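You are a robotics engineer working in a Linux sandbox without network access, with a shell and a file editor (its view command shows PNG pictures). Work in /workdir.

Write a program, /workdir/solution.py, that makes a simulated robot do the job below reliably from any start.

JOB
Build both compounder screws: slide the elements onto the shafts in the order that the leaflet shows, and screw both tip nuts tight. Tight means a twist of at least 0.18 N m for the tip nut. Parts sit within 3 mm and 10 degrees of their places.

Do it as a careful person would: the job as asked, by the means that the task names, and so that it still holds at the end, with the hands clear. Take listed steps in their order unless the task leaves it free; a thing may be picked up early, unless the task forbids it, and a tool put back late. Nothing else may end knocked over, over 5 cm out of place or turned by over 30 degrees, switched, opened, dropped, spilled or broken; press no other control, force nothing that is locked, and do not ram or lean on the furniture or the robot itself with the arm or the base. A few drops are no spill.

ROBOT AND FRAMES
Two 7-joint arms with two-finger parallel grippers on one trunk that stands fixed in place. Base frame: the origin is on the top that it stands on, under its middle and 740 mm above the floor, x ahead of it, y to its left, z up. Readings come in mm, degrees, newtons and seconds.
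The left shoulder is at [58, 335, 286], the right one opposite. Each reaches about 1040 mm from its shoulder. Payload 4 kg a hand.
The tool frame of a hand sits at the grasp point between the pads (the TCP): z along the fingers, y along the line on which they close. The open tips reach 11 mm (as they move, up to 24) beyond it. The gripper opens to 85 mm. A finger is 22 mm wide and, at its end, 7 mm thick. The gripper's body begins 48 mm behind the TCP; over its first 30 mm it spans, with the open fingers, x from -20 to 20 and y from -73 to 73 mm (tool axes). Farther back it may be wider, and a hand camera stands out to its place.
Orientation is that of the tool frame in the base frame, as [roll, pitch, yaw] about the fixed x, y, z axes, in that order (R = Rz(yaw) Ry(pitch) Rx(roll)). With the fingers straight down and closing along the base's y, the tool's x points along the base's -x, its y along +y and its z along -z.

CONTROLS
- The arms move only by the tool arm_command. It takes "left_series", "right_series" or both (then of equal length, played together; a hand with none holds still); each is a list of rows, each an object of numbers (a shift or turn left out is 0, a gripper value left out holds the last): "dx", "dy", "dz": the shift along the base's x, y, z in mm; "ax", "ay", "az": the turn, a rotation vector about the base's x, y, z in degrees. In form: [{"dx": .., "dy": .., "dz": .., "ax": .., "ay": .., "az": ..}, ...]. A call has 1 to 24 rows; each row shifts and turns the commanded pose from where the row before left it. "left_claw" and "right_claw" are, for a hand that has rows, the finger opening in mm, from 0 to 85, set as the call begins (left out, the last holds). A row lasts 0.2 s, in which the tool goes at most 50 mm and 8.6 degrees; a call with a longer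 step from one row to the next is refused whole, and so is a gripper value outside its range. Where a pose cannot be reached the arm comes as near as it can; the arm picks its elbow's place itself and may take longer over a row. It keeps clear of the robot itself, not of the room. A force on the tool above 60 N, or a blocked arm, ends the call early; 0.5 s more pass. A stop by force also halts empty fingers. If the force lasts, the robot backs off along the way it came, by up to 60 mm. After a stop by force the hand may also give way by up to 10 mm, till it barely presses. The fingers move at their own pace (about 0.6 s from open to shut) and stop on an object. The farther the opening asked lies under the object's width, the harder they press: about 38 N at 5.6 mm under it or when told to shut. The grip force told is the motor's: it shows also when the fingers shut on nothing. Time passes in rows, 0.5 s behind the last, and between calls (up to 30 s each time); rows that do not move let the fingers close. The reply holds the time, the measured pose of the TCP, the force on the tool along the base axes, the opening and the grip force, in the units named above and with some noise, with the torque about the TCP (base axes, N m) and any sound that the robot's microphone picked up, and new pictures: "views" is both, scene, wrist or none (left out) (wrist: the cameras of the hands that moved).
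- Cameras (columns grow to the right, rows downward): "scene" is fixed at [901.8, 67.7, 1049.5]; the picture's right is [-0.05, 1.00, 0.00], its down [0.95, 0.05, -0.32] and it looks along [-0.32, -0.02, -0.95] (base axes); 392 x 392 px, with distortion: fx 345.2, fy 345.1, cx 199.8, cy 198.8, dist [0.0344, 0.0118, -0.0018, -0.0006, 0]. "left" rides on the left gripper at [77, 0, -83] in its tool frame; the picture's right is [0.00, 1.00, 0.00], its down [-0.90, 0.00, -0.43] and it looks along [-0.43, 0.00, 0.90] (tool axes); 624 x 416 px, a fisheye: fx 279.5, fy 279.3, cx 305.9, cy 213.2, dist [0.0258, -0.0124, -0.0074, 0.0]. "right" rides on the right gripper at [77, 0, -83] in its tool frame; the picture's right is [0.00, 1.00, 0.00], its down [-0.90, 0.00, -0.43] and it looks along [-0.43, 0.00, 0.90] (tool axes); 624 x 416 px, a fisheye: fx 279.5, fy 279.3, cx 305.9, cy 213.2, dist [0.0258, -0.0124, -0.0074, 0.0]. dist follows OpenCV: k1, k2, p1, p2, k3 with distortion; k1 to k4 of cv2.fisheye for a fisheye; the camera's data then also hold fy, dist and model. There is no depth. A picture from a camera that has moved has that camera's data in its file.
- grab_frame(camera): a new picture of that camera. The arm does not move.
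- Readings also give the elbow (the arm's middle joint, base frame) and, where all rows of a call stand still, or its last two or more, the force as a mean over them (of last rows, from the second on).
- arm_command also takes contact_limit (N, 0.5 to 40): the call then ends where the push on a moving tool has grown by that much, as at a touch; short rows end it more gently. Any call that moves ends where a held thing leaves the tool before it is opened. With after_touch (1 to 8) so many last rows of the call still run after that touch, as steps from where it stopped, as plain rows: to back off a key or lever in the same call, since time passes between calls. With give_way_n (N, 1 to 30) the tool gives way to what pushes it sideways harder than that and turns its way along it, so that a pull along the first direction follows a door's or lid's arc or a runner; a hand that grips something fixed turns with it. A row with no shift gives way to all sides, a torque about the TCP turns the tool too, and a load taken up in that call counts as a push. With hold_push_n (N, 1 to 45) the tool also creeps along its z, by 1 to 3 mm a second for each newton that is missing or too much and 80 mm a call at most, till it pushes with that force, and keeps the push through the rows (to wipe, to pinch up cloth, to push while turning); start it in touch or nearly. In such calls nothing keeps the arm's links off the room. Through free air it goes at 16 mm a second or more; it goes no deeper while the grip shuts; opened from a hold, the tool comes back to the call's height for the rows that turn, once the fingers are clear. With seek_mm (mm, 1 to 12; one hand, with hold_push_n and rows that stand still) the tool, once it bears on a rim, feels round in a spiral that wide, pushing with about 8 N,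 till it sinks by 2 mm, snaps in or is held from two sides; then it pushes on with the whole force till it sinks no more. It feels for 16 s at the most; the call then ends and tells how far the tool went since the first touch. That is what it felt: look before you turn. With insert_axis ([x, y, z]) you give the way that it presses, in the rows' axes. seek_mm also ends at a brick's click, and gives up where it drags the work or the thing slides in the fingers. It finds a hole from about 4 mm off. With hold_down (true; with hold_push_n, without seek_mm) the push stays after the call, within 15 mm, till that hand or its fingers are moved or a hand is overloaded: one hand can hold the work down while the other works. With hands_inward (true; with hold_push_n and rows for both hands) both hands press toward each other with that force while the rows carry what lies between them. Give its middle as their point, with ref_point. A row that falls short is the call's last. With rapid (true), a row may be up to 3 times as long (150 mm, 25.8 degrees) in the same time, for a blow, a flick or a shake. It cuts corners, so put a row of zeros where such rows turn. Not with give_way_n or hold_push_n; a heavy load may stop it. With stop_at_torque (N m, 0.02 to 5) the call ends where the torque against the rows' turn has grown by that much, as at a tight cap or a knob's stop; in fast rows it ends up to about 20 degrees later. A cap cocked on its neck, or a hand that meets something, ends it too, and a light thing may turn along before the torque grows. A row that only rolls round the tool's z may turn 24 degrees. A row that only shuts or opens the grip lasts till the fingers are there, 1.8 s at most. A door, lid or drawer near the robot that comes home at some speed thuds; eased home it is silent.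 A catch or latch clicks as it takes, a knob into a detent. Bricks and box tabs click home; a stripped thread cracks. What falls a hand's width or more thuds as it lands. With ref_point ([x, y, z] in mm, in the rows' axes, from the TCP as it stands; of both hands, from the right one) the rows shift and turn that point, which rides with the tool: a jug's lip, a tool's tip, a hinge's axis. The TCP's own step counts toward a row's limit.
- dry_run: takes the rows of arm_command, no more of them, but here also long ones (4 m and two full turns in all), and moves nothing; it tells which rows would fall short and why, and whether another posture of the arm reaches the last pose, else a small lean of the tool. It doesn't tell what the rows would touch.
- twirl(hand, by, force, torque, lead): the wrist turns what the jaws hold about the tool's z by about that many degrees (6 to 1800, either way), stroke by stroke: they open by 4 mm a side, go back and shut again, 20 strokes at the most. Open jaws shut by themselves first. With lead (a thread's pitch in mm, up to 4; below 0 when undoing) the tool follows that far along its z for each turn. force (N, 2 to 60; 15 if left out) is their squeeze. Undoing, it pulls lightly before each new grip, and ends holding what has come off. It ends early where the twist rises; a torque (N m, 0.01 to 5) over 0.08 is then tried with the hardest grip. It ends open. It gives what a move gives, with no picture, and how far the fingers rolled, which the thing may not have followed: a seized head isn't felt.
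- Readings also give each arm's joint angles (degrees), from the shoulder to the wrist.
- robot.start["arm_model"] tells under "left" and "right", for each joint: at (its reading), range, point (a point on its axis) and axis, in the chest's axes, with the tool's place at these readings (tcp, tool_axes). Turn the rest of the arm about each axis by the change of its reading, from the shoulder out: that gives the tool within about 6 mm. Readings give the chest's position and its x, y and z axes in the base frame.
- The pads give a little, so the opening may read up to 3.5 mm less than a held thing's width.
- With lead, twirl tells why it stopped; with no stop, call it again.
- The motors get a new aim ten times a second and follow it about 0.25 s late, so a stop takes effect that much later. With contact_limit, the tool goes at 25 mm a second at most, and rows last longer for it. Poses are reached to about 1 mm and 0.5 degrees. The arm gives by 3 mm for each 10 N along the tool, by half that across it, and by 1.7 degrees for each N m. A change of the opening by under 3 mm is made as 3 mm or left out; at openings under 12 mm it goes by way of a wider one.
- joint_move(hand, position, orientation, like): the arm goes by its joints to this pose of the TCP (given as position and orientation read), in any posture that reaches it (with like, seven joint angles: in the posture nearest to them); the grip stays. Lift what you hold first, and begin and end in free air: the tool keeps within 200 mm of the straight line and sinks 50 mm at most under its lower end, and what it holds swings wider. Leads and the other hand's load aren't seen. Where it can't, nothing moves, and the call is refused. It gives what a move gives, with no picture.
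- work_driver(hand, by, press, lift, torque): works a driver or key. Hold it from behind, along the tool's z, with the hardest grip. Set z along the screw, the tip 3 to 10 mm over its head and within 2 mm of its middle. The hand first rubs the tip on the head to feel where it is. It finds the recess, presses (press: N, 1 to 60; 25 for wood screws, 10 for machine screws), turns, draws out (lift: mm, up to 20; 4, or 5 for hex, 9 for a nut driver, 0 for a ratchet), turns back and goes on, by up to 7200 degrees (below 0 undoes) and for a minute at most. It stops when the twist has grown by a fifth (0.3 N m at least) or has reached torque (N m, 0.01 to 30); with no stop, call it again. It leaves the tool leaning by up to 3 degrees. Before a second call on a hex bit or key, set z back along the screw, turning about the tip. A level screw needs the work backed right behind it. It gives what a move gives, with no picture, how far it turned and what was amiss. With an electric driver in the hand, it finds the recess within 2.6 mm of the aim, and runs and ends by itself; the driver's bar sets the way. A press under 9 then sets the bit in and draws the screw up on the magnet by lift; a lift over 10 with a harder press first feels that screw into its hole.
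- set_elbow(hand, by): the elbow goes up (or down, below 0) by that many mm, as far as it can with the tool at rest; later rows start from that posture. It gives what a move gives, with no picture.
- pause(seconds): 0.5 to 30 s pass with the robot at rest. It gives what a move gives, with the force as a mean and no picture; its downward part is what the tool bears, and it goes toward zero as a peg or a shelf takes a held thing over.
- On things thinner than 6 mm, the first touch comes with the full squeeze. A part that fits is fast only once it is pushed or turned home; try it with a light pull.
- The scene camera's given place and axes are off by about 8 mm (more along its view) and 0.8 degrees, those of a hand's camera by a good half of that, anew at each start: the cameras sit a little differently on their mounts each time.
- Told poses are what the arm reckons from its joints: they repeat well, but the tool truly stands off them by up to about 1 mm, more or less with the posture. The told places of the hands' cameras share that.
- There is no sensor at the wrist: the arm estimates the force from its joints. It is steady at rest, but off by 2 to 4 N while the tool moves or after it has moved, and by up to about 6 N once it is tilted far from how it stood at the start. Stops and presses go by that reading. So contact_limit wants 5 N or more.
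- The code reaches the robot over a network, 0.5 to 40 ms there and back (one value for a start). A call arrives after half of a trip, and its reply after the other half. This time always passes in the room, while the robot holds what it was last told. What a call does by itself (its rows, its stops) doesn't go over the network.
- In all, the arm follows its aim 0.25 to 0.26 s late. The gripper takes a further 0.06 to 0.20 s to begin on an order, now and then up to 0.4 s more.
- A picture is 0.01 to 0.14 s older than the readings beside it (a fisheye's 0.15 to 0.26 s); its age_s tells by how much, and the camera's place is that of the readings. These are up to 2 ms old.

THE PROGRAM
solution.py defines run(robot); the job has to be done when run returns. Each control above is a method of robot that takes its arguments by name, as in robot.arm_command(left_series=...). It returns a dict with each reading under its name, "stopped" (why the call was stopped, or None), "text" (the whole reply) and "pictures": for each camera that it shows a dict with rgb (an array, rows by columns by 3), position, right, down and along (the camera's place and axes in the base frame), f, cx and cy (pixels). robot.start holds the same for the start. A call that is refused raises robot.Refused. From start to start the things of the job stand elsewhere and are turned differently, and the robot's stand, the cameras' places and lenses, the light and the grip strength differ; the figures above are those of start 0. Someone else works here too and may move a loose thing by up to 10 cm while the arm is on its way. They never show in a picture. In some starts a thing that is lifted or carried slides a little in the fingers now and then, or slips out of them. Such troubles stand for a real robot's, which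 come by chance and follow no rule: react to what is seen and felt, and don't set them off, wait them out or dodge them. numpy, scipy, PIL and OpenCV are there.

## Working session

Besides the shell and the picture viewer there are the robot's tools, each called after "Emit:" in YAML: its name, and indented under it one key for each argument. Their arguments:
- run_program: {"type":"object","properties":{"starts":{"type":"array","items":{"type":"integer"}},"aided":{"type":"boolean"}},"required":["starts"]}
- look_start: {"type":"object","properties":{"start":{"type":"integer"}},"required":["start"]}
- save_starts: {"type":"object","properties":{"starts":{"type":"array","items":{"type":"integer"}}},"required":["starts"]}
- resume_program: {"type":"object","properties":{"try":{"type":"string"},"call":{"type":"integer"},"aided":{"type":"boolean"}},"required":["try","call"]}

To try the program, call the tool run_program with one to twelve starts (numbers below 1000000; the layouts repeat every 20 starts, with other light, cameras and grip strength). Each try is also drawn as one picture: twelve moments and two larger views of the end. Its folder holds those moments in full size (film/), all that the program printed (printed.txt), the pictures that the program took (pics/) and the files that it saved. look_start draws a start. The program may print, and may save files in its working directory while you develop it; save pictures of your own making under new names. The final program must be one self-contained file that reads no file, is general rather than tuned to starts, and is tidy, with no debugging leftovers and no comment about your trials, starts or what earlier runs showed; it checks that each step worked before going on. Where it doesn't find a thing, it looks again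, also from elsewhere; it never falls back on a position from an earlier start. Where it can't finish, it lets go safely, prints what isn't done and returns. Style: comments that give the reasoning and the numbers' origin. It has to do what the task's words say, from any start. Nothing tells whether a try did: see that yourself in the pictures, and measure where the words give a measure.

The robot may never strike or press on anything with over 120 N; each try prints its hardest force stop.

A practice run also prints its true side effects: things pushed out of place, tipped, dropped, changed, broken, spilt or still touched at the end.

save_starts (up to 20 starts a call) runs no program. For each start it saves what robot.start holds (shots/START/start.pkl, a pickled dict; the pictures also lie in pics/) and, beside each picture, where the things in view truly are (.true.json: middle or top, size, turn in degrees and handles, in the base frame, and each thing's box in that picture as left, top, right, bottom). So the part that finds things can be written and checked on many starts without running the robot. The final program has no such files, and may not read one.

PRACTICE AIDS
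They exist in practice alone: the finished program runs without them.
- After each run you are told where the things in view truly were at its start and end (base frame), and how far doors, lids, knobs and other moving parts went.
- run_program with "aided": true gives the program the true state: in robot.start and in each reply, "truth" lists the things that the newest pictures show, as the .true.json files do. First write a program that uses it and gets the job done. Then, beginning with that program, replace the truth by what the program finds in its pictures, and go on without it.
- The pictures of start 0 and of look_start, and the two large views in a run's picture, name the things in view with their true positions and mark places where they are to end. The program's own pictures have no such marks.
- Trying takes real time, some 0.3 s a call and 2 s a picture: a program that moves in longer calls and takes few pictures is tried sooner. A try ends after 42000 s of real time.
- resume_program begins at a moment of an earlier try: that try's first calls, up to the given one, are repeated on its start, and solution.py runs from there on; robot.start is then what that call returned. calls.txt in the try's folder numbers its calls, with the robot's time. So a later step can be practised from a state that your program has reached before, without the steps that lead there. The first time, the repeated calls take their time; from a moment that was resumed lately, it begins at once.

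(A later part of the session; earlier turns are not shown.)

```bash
        """Puts down what is held, takes the hands clear and tells what is left to do."""
        for arm in self.bench.arms:
            with contextlib.suppress(Setback, self.robot.Refused):
                if arm.held:
                    self.set_down(arm.held)
            with contextlib.suppress(Setback, self.robot.Refused):
                if arm.held:
                    arm.line(raised(arm.pose, FINGER_TIP - arm.pose[2]), 20, contact_limit=6)
                    arm.held = None
                    arm.grip(arm.opening + GAPE)
            with contextlib.suppress(Setback, self.robot.Refused):
                if arm is self.bench.working:
                    self.withdraw(arm)
                    arm.park()
        for number, stack in enumerate(self.bench.stacks, 1):
            rest = ORDER[len(stack):]
            print(f"Shaft {number}: " + (f"NOT done, it lacks {', '.join(rest)}." if rest else "built, nut tight."))


def run(robot):
    builder = Builder(robot)
    try:
        builder.build()
    except (Setback, Stuck, robot.Refused) as trouble:
        print(f"Giving up: {trouble}.")
    builder.finish()
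E
python - <<'E'
s=open('src/00_head.py').read()
s=s.replace('''TRAY = (''','''NUT_ENTRY, NUT_PITCH = 4.5, 1.25    # it drops so far over the M8 stud before its thread bites
NUT_TURNS = 6.0                     # the stud's other 7.5 mm
NUT_TORQUE = 0.26                   # N m: the 0.18 asked for, and room for the reading's error
TRAY = (''',1)
s=s.replace('''class Lost(''','''class Stuck(Exception):
    """The job can't go on."""


class Lost(''')
open('src/00_head.py','w').write(s)
s=open('src/20_find.py').read()
s=s.replace("def upright_parts(views, feet, free, kinds):","def upright_parts(views, feet, free):").replace("looks like these kinds on","looks like an upright part on").replace("for kind in kinds:","for kind in HEIGHT:")
s=s.replace("        peaks = free &","        tops = free &").replace("np.c_[feet[peaks], turn[peaks]]","np.c_[feet[tops], turn[tops]]")
s=s.replace('''def has_colour(''','''def peaks(points, values, least):
    """The points of a grid where the values are highest for a part's width around, the highest first."""
    tops = (values == ndimage.maximum_filter(values, 41)) & (values > least)
    return points[tops][np.argsort(-values[tops])].astype(float)


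def has_colour(''')
a=s.index("    @classmethod\n    def of_element"); b=s.index("    @classmethod\n    def of_fingers")
s=s[:a]+'''    @classmethod
    def of_bore(cls, views, foot):
        """Of an element whose kind isn't known yet: a kneading block's height is within 10 mm of any."""
        kind, pose = "kneading", np.r_[foot, 0]
        marks = UP[None] * HEIGHT[kind]
        fits = {view: PART_OUTLINE[kind].fit([view], pose, (12, 12, 0, 90), 1.4) for view in views}
        return cls(pose, marks, {view: view.project(place(marks, fit)) for view, (fit, score) in fits.items()
                                 if score > LEAST_SCORE[kind]}, (50, 50, 10, 1))

'''+s[b:]
open('src/20_find.py','w').write(s)
E
cat > dev/hook.py <<'E'


# ======== development hook (not part of the final program)
import pickle, sys, time, traceback
np.set_printoptions(precision=1, suppress=True, linewidth=250)
LOG = []; KIND = {'lon': 'long', 'sho': 'short', 'kne': 'kneading', 'too': 'toothed', 'tip': 'nut'}; B = [None]
def now(): return '%.0f' % B[0].arms[0].reply['time_s']
def short(x):
    if isinstance(x, Grasp): return f'<{x.arm.side[0]} {short(x.part)} az{x.twist + x.part.pose[3]:.0f} t{x.tilt:.0f} l{x.lift:.0f} s{x.shaft} f{x.flip}>'
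    if isinstance(x, Part): return f'{x.kind}{x.pose.round(1).tolist()}/{x.score:.2f}/{x.failures}'
    if isinstance(x, Arm): return x.side[0]
    if isinstance(x, View): return 'v'
    if isinstance(x, (list, tuple)): return '(' + ' '.join(map(short, x)) + ')'
    if isinstance(x, (float, np.floating)): return '%.2f' % x
    if isinstance(x, np.ndarray): return str(x.round(1).tolist())
    return str(x)[:60]
def trace(cls, *names):
    for name in names:
        def wrapped(self, *a, _f=getattr(cls, name), _n=name, **k):
            try: r = _f(self, *a, **k)
            except Exception as e: print(now(), _n, short(a), 'RAISED', repr(e)); raise
            print(now(), _n, short(a), '->', short(r))
            if _n == 'scan': print('   parts', short(B[0].parts), 'trays', short(B[0].trays), 'stand', short(B[0].stand), 'leaf', short(B[0].leaflet), B[0].leaflet_doubt, [short(a.mount) for a in B[0].arms])
            return r
        setattr(cls, name, wrapped)
trace(Builder, *[n for n in ('pick', 'set_down', 'carry', 'thread', 'slide_on', 'tighten', 'choose', 'stand_up') if hasattr(Builder, n)])
trace(Lookout, *[n for n in ('scan', 'seek', 'check', 'find_large_things', 'inspect') if hasattr(Lookout, n)])
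_call, _look, _init, _run = Arm.call, Arm.look, Bench.__init__, run
def init(self): _init(self); B[0] = self
def call(self, control, **k):
    try: return _call(self, control, **k)
    finally:
        r = self.reply
        ex = {n: v for n, v in r.items() if not n.startswith(('left_', 'right_', 'chest', 'time', 'text', 'pic', 'truth', 'stopped', 'arm_m', 'hardest')) and 'allow' not in n and (control != 'set_elbow' or 'reach' not in n)}
        if ex or r['stopped'] or control == 'twirl' or 'contact_limit' in k:
            print('    .' if not ex and 'as was asked' in (r['stopped'] or 'as was asked') else '    NOTE', now(), self.side[0], control[:5], short(self.read('position')), 'F', short(self.read('contact_force')), 'q', self.read('joint angles').round().astype(int).tolist(), 'w', self.opening, (r['stopped'] or '').replace('stopped in row', '')[:70], ex or '')
def look(self):
    v = _look(self); LOG.append(dict(v.picture, cam=self.side, tag=sys._getframe(1).f_code.co_name, tag2=sys._getframe(2).f_code.co_name, truth=self.reply.get('truth', []), tool=v.tool, width=v.opening, mount=self.mount, t=self.reply['time_s'])); return v
Arm.call, Arm.look, Bench.__init__ = call, look, init
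def run(robot):
    t = time.process_time()
    try: _run(robot)
    except Exception: print('CRASH', traceback.format_exc()[-1500:])
    finally:
        pickle.dump(LOG, open('views.pkl', 'wb')); print('cpu', round(time.process_time() - t), 'sim', now(), 'pics', len(LOG)); print('\n' * 3 + ' ' * 2500)
E
cat > mk.sh <<'E'
#!/bin/bash
# ./mk.sh [extra files]: src/*.py (+ extras, e.g. dev/hook.py) -> solution.py
cd /workdir; cat src/*.py "$@" > solution.py; python -c "import solution" 2>&1 | tail -5; rm -rf __pycache__; wc -l solution.py
E
bash mk.sh dev/hook.py; df -h /workdir | tail -1; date
```

```text
1421 solution.py
/dev/vda        252G  3.2G   78G   4% /
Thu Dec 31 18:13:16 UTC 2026
```

Emit:
run_program:
  starts: [400,421,442,463]
  aided: true

```text
start 400: the program ran to its end; ended at 972 s after 315 calls; force stops 0; side effects: none; picture: runs/013_start400/film.png
truly, at the start (base frame, mm): screw shaft stand middle [595.0, -11.0, 88.0], turned 2.0 degrees; long conveying element middle [201.0, -78.0, 19.0], turned 171.0 degrees; long conveying element middle [574.0, 169.0, 15.0], turned -75.0 degrees; short conveying element middle [283.0, -146.0, 13.0], turned -122.0 degrees; short conveying element middle [266.0, -322.0, 9.0], turned -58.0 degrees; kneading block middle [248.0, -219.0, 17.0], turned 37.0 degrees; kneading block middle [746.0, 397.0, 17.0], turned 41.0 degrees; long conveying element middle [321.0, -46.0, 19.0], turned 176.0 degrees; long conveying element middle [664.0, 364.0, 19.0], turned -42.0 degrees; toothed mixing element middle [784.0, 231.0, 12.0], turned 41.0 degrees; toothed mixing element middle [848.0, 331.0, 12.0], turned 157.0 degrees; short conveying element middle [648.0, 299.0, 13.0], turned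 42.0 degrees; short conveying element middle [409.0, -147.0, 13.0], turned -41.0 degrees; tip nut middle [724.0, 179.0, 18.0], turned 41.0 degrees; tip nut middle [498.0, -143.0, 14.0], turned -123.0 degrees; compounder screw leaflet middle [272.0, 279.0, 133.0], turned 41.0 degrees
truly, at the end (base frame, mm): screw shaft stand middle [595.0, -11.0, 88.0], turned 2.0 degrees; long conveying element middle [545.0, -12.0, 116.0], turned 1.0 degrees; long conveying element middle [545.0, -12.0, 43.0], turned -179.0 degrees; short conveying element middle [545.0, -12.0, 67.0], turned -2.0 degrees; short conveying element middle [645.0, -9.0, 156.0], turned 1.0 degrees; kneading block middle [545.0, -12.0, 88.0], turned -179.0 degrees; kneading block middle [645.0, -9.0, 88.0], turned 4.0 degrees; long conveying element middle [645.0, -9.0, 43.0], turned 179.0 degrees; long conveying element middle [645.0, -9.0, 116.0], turned -175.0 degrees; toothed mixing element middle [545.0, -12.0, 139.0], turned 0.0 degrees; toothed mixing element middle [645.0, -9.0, 139.0], turned 4.0 degrees; short conveying element middle [545.0, -12.0, 156.0], turned 178.0 degrees; short conveying element middle [645.0, -9.0, 67.0], turned -176.0 degrees; tip nut middle [645.0, -9.0, 178.0], turned 18.0 degrees; tip nut middle [545.0, -12.0, 178.0], turned -176.0 degrees; compounder screw leaflet middle [272.0, 279.0, 133.0], turned 41.0 degrees

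start 421: the program ran to its end; ended at 1520 s after 819 calls; force stops 0; side effects: fill carton front was changed; picture: runs/013_start421/film.png
truly, at the start (base frame, mm): screw shaft stand middle [592.0, -17.0, 88.0], turned 142.0 degrees; long conveying element middle [193.0, -135.0, 19.0], turned 70.0 degrees; long conveying element middle [602.0, 138.0, 15.0], turned 105.0 degrees; short conveying element middle [323.0, -179.0, 13.0], turned -44.0 degrees; short conveying element middle [137.0, -83.0, 9.0], turned -64.0 degrees; kneading block middle [286.0, -126.0, 17.0], turned -61.0 degrees; kneading block middle [601.0, 376.0, 13.0], turned -120.0 degrees; long conveying element middle [296.0, -49.0, 19.0], turned -47.0 degrees; long conveying element middle [661.0, 336.0, 19.0], turned 45.0 degrees; toothed mixing element middle [763.0, 210.0, 12.0], turned 95.0 degrees; toothed mixing element middle [841.0, 298.0, 12.0], turned -61.0 degrees; short conveying element middle [569.0, 282.0, 13.0], turned -76.0 degrees; short conveying element middle [332.0, -93.0, 13.0], turned -132.0 degrees; tip nut middle [718.0, 319.0, 18.0], turned -36.0 degrees; tip nut middle [441.0, -198.0, 14.0], turned 28.0 degrees; compounder screw leaflet middle [317.0, 288.0, 133.0], turned 40.0 degrees
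truly, at the end (base frame, mm): screw shaft stand middle [592.0, -17.0, 88.0], turned 142.0 degrees; long conveying element middle [632.0, -48.0, 43.0], turned 144.0 degrees; long conveying element middle [553.0, 13.0, 116.0], turned 141.0 degrees; short conveying element middle [553.0, 13.0, 67.0], turned 140.0 degrees; short conveying element middle [632.0, -48.0, 156.0], turned 143.0 degrees; kneading block middle [553.0, 13.0, 89.0], turned 139.0 degrees; kneading block middle [632.0, -48.0, 89.0], turned 139.0 degrees; long conveying element middle [553.0, 13.0, 43.0], turned 144.0 degrees; long conveying element middle [632.0, -48.0, 116.0], turned -37.0 degrees; toothed mixing element middle [553.0, 13.0, 139.0], turned 141.0 degrees; toothed mixing element middle [632.0, -48.0, 139.0], turned -38.0 degrees; short conveying element middle [553.0, 13.0, 156.0], turned 140.0 degrees; short conveying element middle [632.0, -48.0, 67.0], turned -38.0 degrees; tip nut middle [718.0, 319.0, 18.0], turned -36.0 degrees; tip nut middle [553.0, 13.0, 186.0], turned 70.0 degrees; compounder screw leaflet middle [317.0, 288.0, 133.0], turned 40.0 degrees
truly, parts that move: near end flap turns from 0 (shut) to 170 (open) degrees: 150 at the start, 150 to 161.4 on the way, 161.4 at the end; left side flap turns from 0 (shut) to 170 (open) degrees: 150 at the start, 150 to 150.1 on the way, 150.1 at the end; right side flap turns from 0 (shut) to 170 (open) degrees: 150 at the start, 150 to 150 on the way, 150 at the end

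start 442: the program ran to its end; ended at 925 s after 309 calls; force stops 0; side effects: none; picture: runs/013_start442/film.png
truly, at the start (base frame, mm): screw shaft stand middle [424.0, 113.0, 88.0], turned 48.0 degrees; long conveying element middle [368.0, -63.0, 19.0], turned 51.0 degrees; long conveying element middle [645.0, 232.0, 19.0], turned 39.0 degrees; short conveying element middle [292.0, -69.0, 13.0], turned 132.0 degrees; short conveying element middle [425.0, -214.0, 9.0], turned 141.0 degrees; kneading block middle [385.0, -126.0, 17.0], turned -131.0 degrees; kneading block middle [711.0, 414.0, 17.0], turned 169.0 degrees; long conveying element middle [248.0, -179.0, 19.0], turned 141.0 degrees; long conveying element middle [774.0, 322.0, 19.0], turned -152.0 degrees; toothed mixing element middle [735.0, 187.0, 12.0], turned -89.0 degrees; toothed mixing element middle [783.0, 395.0, 12.0], turned -110.0 degrees; short conveying element middle [615.0, 148.0, 9.0], turned 76.0 degrees; short conveying element middle [201.0, -125.0, 13.0], turned -17.0 degrees; tip nut middle [689.0, 339.0, 18.0], turned 23.0 degrees; tip nut middle [283.0, -349.0, 14.0], turned -102.0 degrees; compounder screw leaflet middle [300.0, 309.0, 133.0], turned 52.0 degrees
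truly, at the end (base frame, mm): screw shaft stand middle [424.0, 113.0, 88.0], turned 48.0 degrees; long conveying element middle [391.0, 76.0, 116.0], turned -129.0 degrees; long conveying element middle [457.0, 150.0, 43.0], turned -134.0 degrees; short conveying element middle [457.0, 150.0, 156.0], turned 48.0 degrees; short conveying element middle [391.0, 76.0, 156.0], turned -133.0 degrees; kneading block middle [457.0, 150.0, 88.0], turned -132.0 degrees; kneading block middle [391.0, 76.0, 88.0], turned -129.0 degrees; long conveying element middle [391.0, 76.0, 43.0], turned -129.0 degrees; long conveying element middle [457.0, 150.0, 116.0], turned 46.0 degrees; toothed mixing element middle [457.0, 150.0, 139.0], turned -135.0 degrees; toothed mixing element middle [391.0, 76.0, 139.0], turned -135.0 degrees; short conveying element middle [457.0, 150.0, 67.0], turned 51.0 degrees; short conveying element middle [391.0, 76.0, 67.0], turned 51.0 degrees; tip nut middle [457.0, 150.0, 178.0], turned -132.0 degrees; tip nut middle [391.0, 76.0, 178.0], turned 34.0 degrees; compounder screw leaflet middle [300.0, 309.0, 133.0], turned 52.0 degrees

start 463: the program ran to its end; ended at 889 s after 297 calls; force stops 0; side effects: none; picture: runs/013_start463/film.png
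truly, at the start (base frame, mm): screw shaft stand middle [544.0, -59.0, 88.0], turned -24.0 degrees; long conveying element middle [289.0, -251.0, 19.0], turned -72.0 degrees; long conveying element middle [702.0, 258.0, 19.0], turned 59.0 degrees; short conveying element middle [202.0, -152.0, 13.0], turned -136.0 degrees; short conveying element middle [206.0, -18.0, 9.0], turned -75.0 degrees; kneading block middle [349.0, -122.0, 17.0], turned -48.0 degrees; kneading block middle [718.0, 392.0, 17.0], turned 45.0 degrees; long conveying element middle [324.0, -55.0, 19.0], turned -94.0 degrees; long conveying element middle [818.0, 288.0, 19.0], turned 121.0 degrees; toothed mixing element middle [779.0, 206.0, 12.0], turned -150.0 degrees; toothed mixing element middle [897.0, 320.0, 8.0], turned -76.0 degrees; short conveying element middle [566.0, 153.0, 9.0], turned 76.0 degrees; short conveying element middle [394.0, -190.0, 13.0], turned -111.0 degrees; tip nut middle [733.0, 152.0, 18.0], turned 149.0 degrees; tip nut middle [306.0, -333.0, 14.0], turned -45.0 degrees; compounder screw leaflet middle [345.0, 316.0, 133.0], turned 36.0 degrees
truly, at the end (base frame, mm): screw shaft stand middle [544.0, -59.0, 88.0], turned -24.0 degrees; long conveying element middle [590.0, -79.0, 43.0], turned 158.0 degrees; long conveying element middle [499.0, -39.0, 116.0], turned 156.0 degrees; short conveying element middle [499.0, -39.0, 156.0], turned -29.0 degrees; short conveying element middle [498.0, -39.0, 67.0], turned -22.0 degrees; kneading block middle [499.0, -39.0, 88.0], turned -24.0 degrees; kneading block middle [590.0, -79.0, 89.0], turned -22.0 degrees; long conveying element middle [498.0, -39.0, 43.0], turned 158.0 degrees; long conveying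 element middle [590.0, -79.0, 116.0], turned 153.0 degrees; toothed mixing element middle [499.0, -39.0, 139.0], turned 154.0 degrees; toothed mixing element middle [590.0, -79.0, 139.0], turned 156.0 degrees; short conveying element middle [590.0, -79.0, 156.0], turned -24.0 degrees; short conveying element middle [590.0, -79.0, 67.0], turned -23.0 degrees; tip nut middle [733.0, 152.0, 18.0], turned 150.0 degrees; tip nut middle [499.0, -39.0, 178.0], turned -58.0 degrees; compounder screw leaflet middle [345.0, 316.0, 133.0], turned 36.0 degrees
```

```bash
cd /workdir && ls && wc -l src/*.py dev/hook.py
```

```text
dev
mk.sh
par.sh
pics
plot.py
runs
shots
solution.py
src
start0
tab.py
v
  124 src/00_head.py
  173 src/10_view.py
  187 src/20_find.py
  403 src/30_arm.py
  154 src/40_lookout.py
  335 src/50_build.py
   45 dev/hook.py
 1421 total
```

```bash
cd /workdir && cat src/00_head.py src/10_view.py
```

```text
"""Builds both compounder screws: stacks the elements on the two shafts and tightens the tip nuts.

Lengths are in mm and angles in degrees, in the base frame unless said otherwise.

A hand pose is (x, y, z, azimuth, tilt). The jaws always close along a level line; azimuth is the
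side on which the hand camera sits, and tilt leans the hand away from that side, camera on top.
"""
import contextlib
import functools
import itertools
from dataclasses import dataclass

import cv2
import numpy as np
from scipy import ndimage
from scipy.optimize import least_squares
from scipy.spatial.transform import Rotation

# Sizes of the kit, measured on it.
HEIGHT = {"long": 30.0, "short": 18.0, "kneading": 25.0, "toothed": 16.0, "nut": 27.0}
WIDTH = {"long": 35.0, "short": 35.0, "kneading": 35.0, "toothed": 35.0, "nut": 27.0}
NUT_BAND = 12.0                     # height of the knurled band under the nut's cone
NUT_ENTRY, NUT_PITCH = 4.5, 1.25    # it drops so far over the M8 stud before its thread bites
NUT_TURNS = 6.0                     # the stud's other 7.5 mm
NUT_TORQUE = 0.26                   # N m: the 0.18 asked for, and room for the reading's error
TRAY = (270.0, 255.0, 12.0)
TRAY_FLOOR, TRAY_WALL = 4.0, 3.0
PLATE = (200.0, 90.0, 16.0)
SHAFT_OFFSET = 50.0                 # from the plate's middle, along its length
COLLAR_TOP, STUD_FOOT, STUD_TOP = 28.0, 165.0, 177.0
LEAFLET = (420.0, 193.0, 265.0)     # width, depth with its foot, height
LEAFLET_LEAN = 135.0                # the sheet's top edge lies this far behind its bottom edge
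CLEAR_HEIGHT = 370.0                # a TCP this high keeps the hand well above all of the kit

# The leaflet's steps, from the collar up; each step puts one part on each shaft.
ORDER = ("long", "short", "kneading", "long", "toothed", "short", "nut")

# The hand, from the robot's description (tool frame).
CAMERA_PLACE = np.array([77.0, 0.0, -83.0])
FINGER_TIP = 22.5                   # beyond the TCP, at openings of 27 to 50 mm
FINGER_HALF = 11.0
PALM = -48.0
WIDE_OPEN = 85.0

UP = np.array([0.0, 0.0, 1.0])


class Setback(Exception):
    """A step did not work; the caller may try it another way."""


class Stuck(Exception):
    """The job can't go on."""


class Lost(Setback):
    """A part is not where it should be; it was last known to be at the spot."""

    def __init__(self, message, spot):
        super().__init__(message)
        self.spot = spot


def wrap(angle, period=360.0):
    return (angle + period / 2) % period - period / 2


def heading(angle):
    """Level unit vector(s) for an azimuth."""
    a = np.radians(angle)
    return np.stack([np.cos(a), np.sin(a), np.zeros_like(a)], -1)


def bearing(vector):
    return np.degrees(np.arctan2(vector[..., 1], vector[..., 0]))


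def apart(a, b):
    """Level distance(s) between points or poses."""
    return np.linalg.norm(a[..., :2] - b[..., :2], axis=-1)


def unit(v):
    return v / (np.linalg.norm(v, axis=-1, keepdims=True) + 1e-12)


def turn_matrix(rotvec):
    return Rotation.from_rotvec(rotvec, degrees=True).as_matrix()


def tool_axes(pose):
    """Rotation matrix (or matrices) of the tool for hand pose(s)."""
    pose = np.asarray(pose, float)
    side, tilt = heading(pose[..., 3]), np.radians(pose[..., 4:5])
    x = side * np.cos(tilt) + UP * np.sin(tilt)
    z = side * np.sin(tilt) - UP * np.cos(tilt)
    return np.stack([x, np.cross(z, x), z], -1)


def pose_with(point, place, azimuth, tilt):
    """The hand pose(s) that bring a point of the tool frame to a place."""
    azimuth, tilt = np.broadcast_arrays(azimuth, tilt)
    pose = np.zeros(azimuth.shape + (5,))
    pose[..., 3], pose[..., 4] = azimuth, tilt
    pose[..., :3] = place - np.einsum("...ij,...j->...i", tool_axes(pose), point)
    return pose


def raised(pose, by):
    pose = np.array(pose, float)
    pose[..., 2] += by
    return pose


def lattice(*axes):
    """All combinations of the values along the axes, one a row."""
    return np.stack(np.meshgrid(*axes, indexing="ij"), -1).reshape(-1, len(axes)).astype(float)


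def place(points, poses):
    """Points of a thing's frame in the base frame, for each pose (x, y, z, turn) of the thing."""
    x, y, z = np.transpose(points).astype(poses.dtype)
    cos, sin = np.cos(np.radians(poses[..., 3:])), np.sin(np.radians(poses[..., 3:]))
    return np.stack([x * cos - y * sin, x * sin + y * cos, z + 0 * cos], -1) + poses[..., None, :3]


# ---------------------------------------------------------------- pictures

class View:
    """A picture and its camera. Colours are logarithms, so that contrasts don't depend on the light."""

    def __init__(self, picture, tool=None, mount=None, opening=None):
        self.picture = picture
        self.tool = tool or (np.zeros(3), np.eye(3))
        self.mount = np.zeros(6) if mount is None else mount
        # A hand camera's place is reckoned from the tool's, so that what it finds suits the tool's readings.
        self.origin = picture["position"] if tool is None else tool[0] + tool[1] @ CAMERA_PLACE
        self.opening = opening

    def image(self):
        rgb = np.asarray(self.picture["rgb"], np.float32)
        image = np.log(cv2.GaussianBlur(rgb, (0, 0), 0.6) + 15)     # 15 tames the grain in the dark
        if self.opening is not None:
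            image[self.hidden()] = np.nan
        return image

    def with_tool_at(self, position, axes, opening=None):
        """The same picture as if the tool stood elsewhere, for things that ride with the tool."""
        turned = {name: axes @ (self.picture[name] @ self.tool[1]) for name in ("right", "down", "along")}
        return View({**self.picture, **turned}, (position, axes), self.mount, opening)

    def project(self, points):
        """Pixels (column, row) of points, by OpenCV's lens models; far outside if not in view."""
        picture, k, frame = self.picture, self.picture["dist"], self.tool[1]
        axes = turn_matrix(frame @ self.mount[3:]) @ np.transpose(
            [picture["right"], picture["down"], picture["along"]])
        x, y, z = np.moveaxis(((points - self.place) @ axes).astype(points.dtype), -1, 0)
        if picture["model"] == "fisheye":
            radius = np.hypot(x, y) + 1e-9
            angle = np.arctan2(radius, z)
            a2 = angle * angle
            scale = angle * (1 + a2 * (k[0] + a2 * (k[1] + a2 * (k[2] + a2 * k[3])))) / radius
            x, y, seen = x * scale, y * scale, angle < 1.07      # the lens's circle ends at 63 degrees
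        else:
            x, y = x / np.maximum(z, 1), y / np.maximum(z, 1)
            r2 = np.minimum(x * x + y * y, 2)
            scale = 1 + r2 * (k[0] + r2 * (k[1] + r2 * k[4])) + 2 * (k[2] * y + k[3] * x)
            x, y, seen = x * scale + k[3] * r2, y * scale + k[2] * r2, r2 < 2
        return np.stack([np.where(seen, picture["f"] * x + picture["cx"], -99),
                         picture["fy"] * y + picture["cy"]], -1)

    @property
    def place(self):
        return self.origin + self.tool[1] @ self.mount[:3]

    def colours(self, points):
        """What the picture shows at these points; NaN where it can't show them."""
        pixels = self.project(points).astype(np.float32).reshape(len(points), -1, 2)
        found = cv2.remap(self.image, pixels, None, cv2.INTER_LINEAR, borderValue=(np.nan,) * 3)
        return found.reshape(points.shape)

    def hidden(self):
        """The pixels that the hand's own fingers, their links and the palm cover."""
        half, tip = self.opening / 2, np.interp(self.opening, (50, 85), (FINGER_TIP, 12)) - 1
        mask = np.zeros(np.shape(self.picture["rgb"])[:2], np.uint8)
        boxes = (((-11, 11), (half - 0.5, half + 9), (tip - 40, tip)),
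                 ((-20, 20), (half + 2, half + 35), (-70, tip - 38)),
                 ((-20, 20), (0, 75), (-80, -56)))
        for box, side in itertools.product(boxes, (-1, 1)):
            points = lattice(*(np.linspace(*ends, 5) for ends in box)) * [1, side, 1]
            pixels = self.project(self.tool[0] + points @ self.tool[1].T).astype(np.int32)
            if (pixels[:, 0] > -99).any():
                cv2.fillConvexPoly(mask, cv2.convexHull(pixels[pixels[:, 0] > -99]), 1)
        return mask > 0


def any_edge(inner, outer):
    """Any step in colour; the root keeps a few glints from outweighing a long faint edge."""
    return (((inner - outer) ** 2).mean(-1) + 0.02 ** 2) ** 0.25 - 0.02 ** 0.5


@dataclass
class Outline:
    """Edges of a thing in its own frame. Its pose is (x, y, z, turn about the vertical)."""
    points: np.ndarray
    normals: np.ndarray             # outward
    weights: np.ndarray             # below 0 where the thing shows no edge
    contrast: callable = any_edge   # how well the colours just inside and outside suit this edge
    wall: float = 0.0               # where a wall this high faces the camera, its foot is the edge

    def __add__(self, other):
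        return Outline(np.vstack([self.points, other.points]), np.vstack([self.normals, other.normals]),
                       np.r_[self.weights, other.weights], self.contrast)

    def score(self, views, poses, gap=0.0):
        """Mean contrast of the edges at each pose, between points a gap or a pixel to either side."""
        poses, total, seen = np.array(poses, np.float32, ndmin=2), 0, 0
        normals = place(self.normals, poses * np.float32([0, 0, 0, 1]))
        for view in views:
            points = place(self.points, poses)
            toward = view.place.astype(np.float32) - points
            if self.wall:
                points[..., 2] -= self.wall * ((toward * normals).sum(-1) > 0)
            pixel = np.linalg.norm(toward.mean((0, 1))) / view.picture["f"]
            across = normals * np.float32(max(gap, pixel))
            contrast = self.contrast(view.colours(points - across), view.colours(points + across))
            total += np.nan_to_num(contrast) @ self.weights
            # Unseen edges count little, so that a thing half in view can still be told.
            seen += np.where(np.isfinite(contrast), 1, 0.15) @ self.weights.clip(0)
        return total / seen

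    def fit(self, views, guess, span, step):
        """The best pose within the span of a guess, and its score: a grid first, then ever finer."""
        radius = np.linalg.norm(self.points[:, :2], axis=1).max()
        scale = np.array([1, 1, 1, np.degrees(1 / radius)])
        reach = np.ceil(np.array(span) / scale / step)
        best, finest = np.array(guess, float), step / 16
        for attempt in range(12):
            offsets = lattice(*(np.arange(-n, n + 1) for n in reach))
            poses = best + offsets * scale * step
            scores = np.concatenate([self.score(views, poses[i:i + 2000], step) for i in range(0, len(poses), 2000)])
            # A slight pull to the guess settles what the edges in view leave free.
            scores -= 0.01 * abs(scores) * (((poses - guess) / np.maximum(span, 1)) ** 2).sum(1)
            scores[(abs(poses - guess) > np.add(span, 1e-6)).any(1)] = -1
            best, reach = poses[np.argmax(scores)], np.sign(reach) * 2
            if attempt == 0 or abs(offsets[np.argmax(scores)]).max() < 2:
                step /= 2
            if step < finest:
                break
        return best, scores.max()

    def scan(self, views, feet):
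        """Score and turn of the best pose at each point of a grid of feet that lie 1 mm apart.

        The contrasts are mapped once for each height and direction; a pose then only adds them up.
        """
        @functools.cache
        def colours(height):
            return [view.colours(feet + np.float32(UP * height)) for view in views]

        @functools.cache
        def contrasts(height, direction):
            shift = np.c_[np.zeros((2, 2)), 1.2 * heading(direction * 22.5)[1::-1]]
            maps = [self.contrast(*(cv2.warpAffine(image, np.eye(2, 3) + side * shift, image.shape[1::-1],
                                                   borderValue=(np.nan,) * 3) for side in (1, -1)))
                    for image in colours(height)]
            return np.pad(np.nansum(maps, 0) / (np.isfinite(maps).sum(0, np.float32) + 0.3), 20)

        turns, (rows, columns) = np.arange(0.0, 180, 11.25), feet.shape[:2]
        scores = np.zeros((len(turns), rows, columns), np.float32)
        directions = bearing(self.normals)
        for turn, score in zip(turns, scores):
            points = place(self.points, np.array([20, 20, 0, turn])).round().astype(int)
            for (i, j, height), direction, weight in zip(points, directions + turn, self.weights):
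                score += contrasts(height, round(direction / 22.5) % 8)[i:i + rows, j:j + columns] * float(weight)
        return scores.max(0) / self.weights.clip(0).sum(), turns[scores.argmax(0)]


def polygon(corners, height, spacing, weight=1.0, **options):
    """The outline of a level polygon whose corners run anticlockwise."""
    corners = np.array([*corners, corners[0]], float)
    way = np.r_[0, np.cumsum(np.linalg.norm(np.diff(corners, axis=0), axis=1))]
    count = 4 * round(way[-1] / spacing / 4)
    marks = (np.arange(count) + 0.5) * way[-1] / count
    side = unit(np.diff(corners, axis=0))[np.searchsorted(way, marks) - 1]
    x, y = (np.interp(marks, way, values) for values in corners.T)
    return Outline(np.c_[x, y, x * 0 + height], np.c_[side[:, 1], -side[:, 0], x * 0], x * 0 + weight,
                   **options)


def ring(radius, count=96):
    return heading(np.arange(count) * 360 / count)[:, :2] * np.reshape(radius, (-1, 1))


def rectangle(length, width):
    return np.array([(1, -1), (1, 1), (-1, 1), (-1, -1)]) * [length / 2, width / 2]
```

```bash
cd /workdir && cat src/20_find.py
```

```text
# ---------------------------------------------------------------- how the things look

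def warmth(colour):
    """Red over blue. Against the wood it is lower by 0.17 on a tray and by 0.85 on the stand's plate."""
    return colour[..., 0] - colour[..., 2]


def teal_edge(inner, outer):
    step = outer - inner
    return np.minimum(warmth(step) / 0.85, (step[..., 0] - step[..., 1]) / 0.6).clip(0, 1.2)


def panel_edge(inner, outer):
    """The dark teal drawing of the plate on the leaflet, against the paper."""
    step = outer - inner
    return np.minimum(warmth(step) / 0.45, step.mean(-1)).clip(0, 1)


def tray_edge(inner, outer):
    return 1 - abs(warmth(outer - inner) / 0.17 - 1).clip(0, 1)


def light_edge(inner, outer):
    return np.tanh((inner - outer).mean(-1) / 0.4)


def dark_edge(inner, outer):
    return np.tanh((outer - inner).mean(-1))


def on_sheet(left, right, low, high, **options):
    """A rectangle on the leaflet's front sheet, measured from the middle of its bottom edge."""
    middle = np.array([left + right, low + high]) / 2
    flat = polygon(rectangle(right - left, high - low) + middle, 0, 18, **options)
    sheet = np.array([[0, 1, 0], unit(np.array([-LEAFLET_LEAN, 0, LEAFLET[2]])), [0, 0, 0]])
    return Outline(flat.points @ sheet, flat.normals @ sheet, flat.weights, flat.contrast)


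def rim_outline():
    """Both edges of a rim's top, which is lighter than the shade beside it."""
    outside = rectangle(*TRAY[:2])
    inside = (outside - np.sign(outside) * TRAY_WALL)[::-1]
    return polygon(outside, TRAY[2], 6, contrast=light_edge) + polygon(inside, TRAY[2], 6)


def finger_outline():
    """The edges of the wide open fingers' tips, in the tool frame: (from, to, outward) for one of them."""
    edges = np.array([[(-9.9, 0, 0), (9.1, 0, 0), (0, -1, 0)], [(9.1, 0, 0), (9.1, 8, 0), (0.8, 0, 0.6)],
                      [(9.1, 8, 0), (9.1, 8, -8), (0, 1, 0)], [(-9.9, 0, 0), (-9.9, 0, -30), (0, -1, 0)]])
    points = np.linspace(edges[:, 0], edges[:, 1], 10)[1:-1].reshape(-1, 3) + [0, WIDE_OPEN / 2, 10]
    normals, mirror = np.tile(edges[:, 2], (8, 1)), [1, -1, 1]
    return Outline(np.r_[points, points * mirror], np.r_[normals, normals * mirror], np.ones(64), dark_edge)


def part_outline(kind):
    """The edges of an upright part's top, and the lines near them that show none."""
    height, angle = HEIGHT[kind], np.arange(96) * 3.75
    if kind == "nut":
        # The knurled band mirrors the floor and hardly shows. The cone's sheen runs out from its tip.
        cone = polygon(ring(6), 21.4, 2, -0.5) + polygon(ring(10), 16, 2, -0.5)
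        sheen = Outline(cone.points, np.cross(UP, cone.normals), -cone.weights)
        cone.normals = unit(cone.normals - 1.34 * UP)
        return (polygon(ring(13), NUT_BAND, 1.5) + polygon(ring(1.8), height, 0.8) + cone + sheen
                + polygon(ring(17), NUT_BAND, 3, -0.5))
    if kind == "toothed":
        face = ring(np.interp(abs(wrap(angle, 45)), (7.5, 15), (18, 14)))
    else:
        face = ring(1) * [18, 12]
    return (polygon(BORE, height, 1.2) + polygon(face, height, 2.4, 0.7)
            + polygon(ring(1) * [10.5, 8.5], height, 3.5, -1.5))


BORE = ring(7).clip([-7, -5], [7, 5])       # 14 mm across, with two flats 10 mm apart
BORE_OUTLINE = {kind: polygon(BORE, HEIGHT[kind], 0.6) for kind in ORDER}
PLATE_OUTLINE = polygon(rectangle(*PLATE[:2]), PLATE[2], 12, contrast=teal_edge, wall=PLATE[2])
TRAY_OUTLINE = polygon(rectangle(*TRAY[:2]), TRAY[2] / 2, 26, contrast=tray_edge)
RIM_OUTLINE = rim_outline()
PANEL_OUTLINE = on_sheet(30, 180, 13, 80, contrast=panel_edge)
SHEET_OUTLINE = on_sheet(-210, 210, 0, 297) + on_sheet(30, 180, 13, 80)
STUD_OUTLINE = polygon(ring(4), STUD_TOP, 0.7) + polygon(ring(2.2), STUD_TOP, 0.9, -1.5)
FINGER_OUTLINE = finger_outline()
PART_OUTLINE = {kind: part_outline(kind) for kind in HEIGHT}

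LEAST_SCORE = {kind: 0.09 if kind == "nut" else 0.27 for kind in HEIGHT}    # two thirds of a faint part's

# A top's range of brightness and of warmth against the ground round it, glints allowed for.
PART_COLOUR = {"long": ((-0.6, 1.2), (-0.55, 0.02)), "short": ((-1.5, 0.3), (-0.6, -0.1)),
               "kneading": ((-1.5, 1.0), (0.1, 2.0)), "toothed": ((-1.8, 1.0), (-2.0, -0.6)),
               "nut": ((-0.7, 0.7), (-0.55, 0.02))}


def odd_hue(views, points):
    """For a grid of points 1 mm apart: how much a part-sized patch differs in hue from all round it.

    Steel is bluer than wood, tray and their shadows; brass is much yellower.
    """
    disc = cv2.getStructuringElement(cv2.MORPH_ELLIPSE, (27, 27))
    maps = []
    for view in views:
        hue = warmth(view.colours(points[::2, ::2]))
        seen = np.isfinite(hue) & (unit(view.place - points[::2, ::2])[..., 2] > 0.5)
        hue = cv2.medianBlur(hue[tuple(ndimage.distance_transform_edt(~seen, return_indices=True)[1])], 3)
        odd = np.maximum(cv2.morphologyEx(hue, cv2.MORPH_BLACKHAT, disc) - 0.02,
                         cv2.morphologyEx(hue, cv2.MORPH_TOPHAT, disc) - 0.25)
        maps.append(np.where(seen, np.tanh(odd.clip(0) / 0.12), np.nan))
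    odd = np.nansum(maps, 0) / np.maximum(np.isfinite(maps).sum(0), 1)
    return cv2.resize(ndimage.gaussian_filter(odd, 3.5), points.shape[1::-1])


def peaks(points, values, least):
    """The points of a grid where the values are highest for a part's width around, the highest first."""
    tops = (values == ndimage.maximum_filter(values, 41)) & (values > least)
    return points[tops][np.argsort(-values[tops])].astype(float)


def has_colour(views, kind, pose):
    """Whether the top at this pose has the colour of that kind of part."""
    top = polygon(ring(1) * [11, 8.5], 16 if kind == "nut" else HEIGHT[kind], 3).points
    ground = polygon(ring(40), 0, 8).points
    steps = [np.nanmedian(face, 0) - np.nanmedian(around, 0)
             for face, around in ([view.colours(place(p, pose)) for p in (top, ground)] for view in views)
             if np.isfinite(face).any() and np.isfinite(around).any()]
    if not steps:
        return False
    step = np.median(steps, 0)
    return all(low < value < high for value, (low, high) in zip((step.mean(), warmth(step)), PART_COLOUR[kind]))


def upright_parts(views, feet, free):
    """(score, kind, pose) of what looks like an upright part on the free points of a grid, best first."""
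    found = []
    for kind in HEIGHT:
        score, turn = PART_OUTLINE[kind].scan(views, feet)
        tops = free & (score == ndimage.maximum_filter(score, 25)) & (score > 0.7 * LEAST_SCORE[kind])
        for guess in np.c_[feet[tops], turn[tops]]:
            pose, fit = PART_OUTLINE[kind].fit(views, guess, (2, 2, 0, 0 if kind == "nut" else 9), 1)
            if fit > LEAST_SCORE[kind] and has_colour(views, kind, pose):
                found.append((fit, kind, pose))
    kept = []
    for one in sorted(found, key=lambda one: -one[0]):
        if all(np.linalg.norm(one[2][:2] - other[2][:2]) > 28 for other in kept):
            kept.append(one)
    return kept


@dataclass
class Sighting:
    """One thing in several views of one camera: marks on it, and the pixels where each view shows them."""
    pose: np.ndarray
    marks: np.ndarray
    pixels: dict
    slack: tuple                    # how far each value of the pose may be off

    @classmethod
    def of_bore(cls, views, foot):
        """Of an element whose kind isn't known yet: a kneading block's height is within 10 mm of any."""
        kind, pose = "kneading", np.r_[foot, 0]
        marks = UP[None] * HEIGHT[kind]
        fits = {view: PART_OUTLINE[kind].fit([view], pose, (12, 12, 0, 90), 1.4) for view in views}
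        return cls(pose, marks, {view: view.project(place(marks, fit)) for view, (fit, score) in fits.items()
                                 if score > LEAST_SCORE[kind]}, (50, 50, 10, 1))

    @classmethod
    def of_fingers(cls, views):
        views = [view.with_tool_at(np.zeros(3), np.eye(3)) for view in views]
        fit, _ = FINGER_OUTLINE.fit(views, np.zeros(4), (14, 12, 24, 0), 1.3)
        marks = FINGER_OUTLINE.points[::7]
        return cls(np.zeros(4), marks, {views[0]: views[0].project(place(marks, fit))}, (0.3,) * 4)


def calibrate(mount, sightings):
    """Sets a camera's mount, in place, so that its views agree on things whose heights are known."""
    def misfit(values):
        mount[:] = values[:6]
        errors = [mount / [10, 10, 18, 1.2, 1.2, 1.2]]      # twice the stated mounting errors
        for sighting, shift in zip(sightings, values[6:].reshape(-1, 4)):
            marks = place(sighting.marks, sighting.pose + shift)
            errors += [shift / sighting.slack] + [((view.project(marks) - seen) * (seen[:, :1] > 0)).ravel()
                                                  for view, seen in sighting.pixels.items()]
        return np.concatenate(errors)

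    values = np.r_[mount, np.ones(4 * len(sightings))]
    for loss, scale in (("soft_l1", 3.0), ("cauchy", 0.7)):
        values = least_squares(misfit, values, loss=loss, f_scale=scale).x
    mount[:] = values[:6]
```

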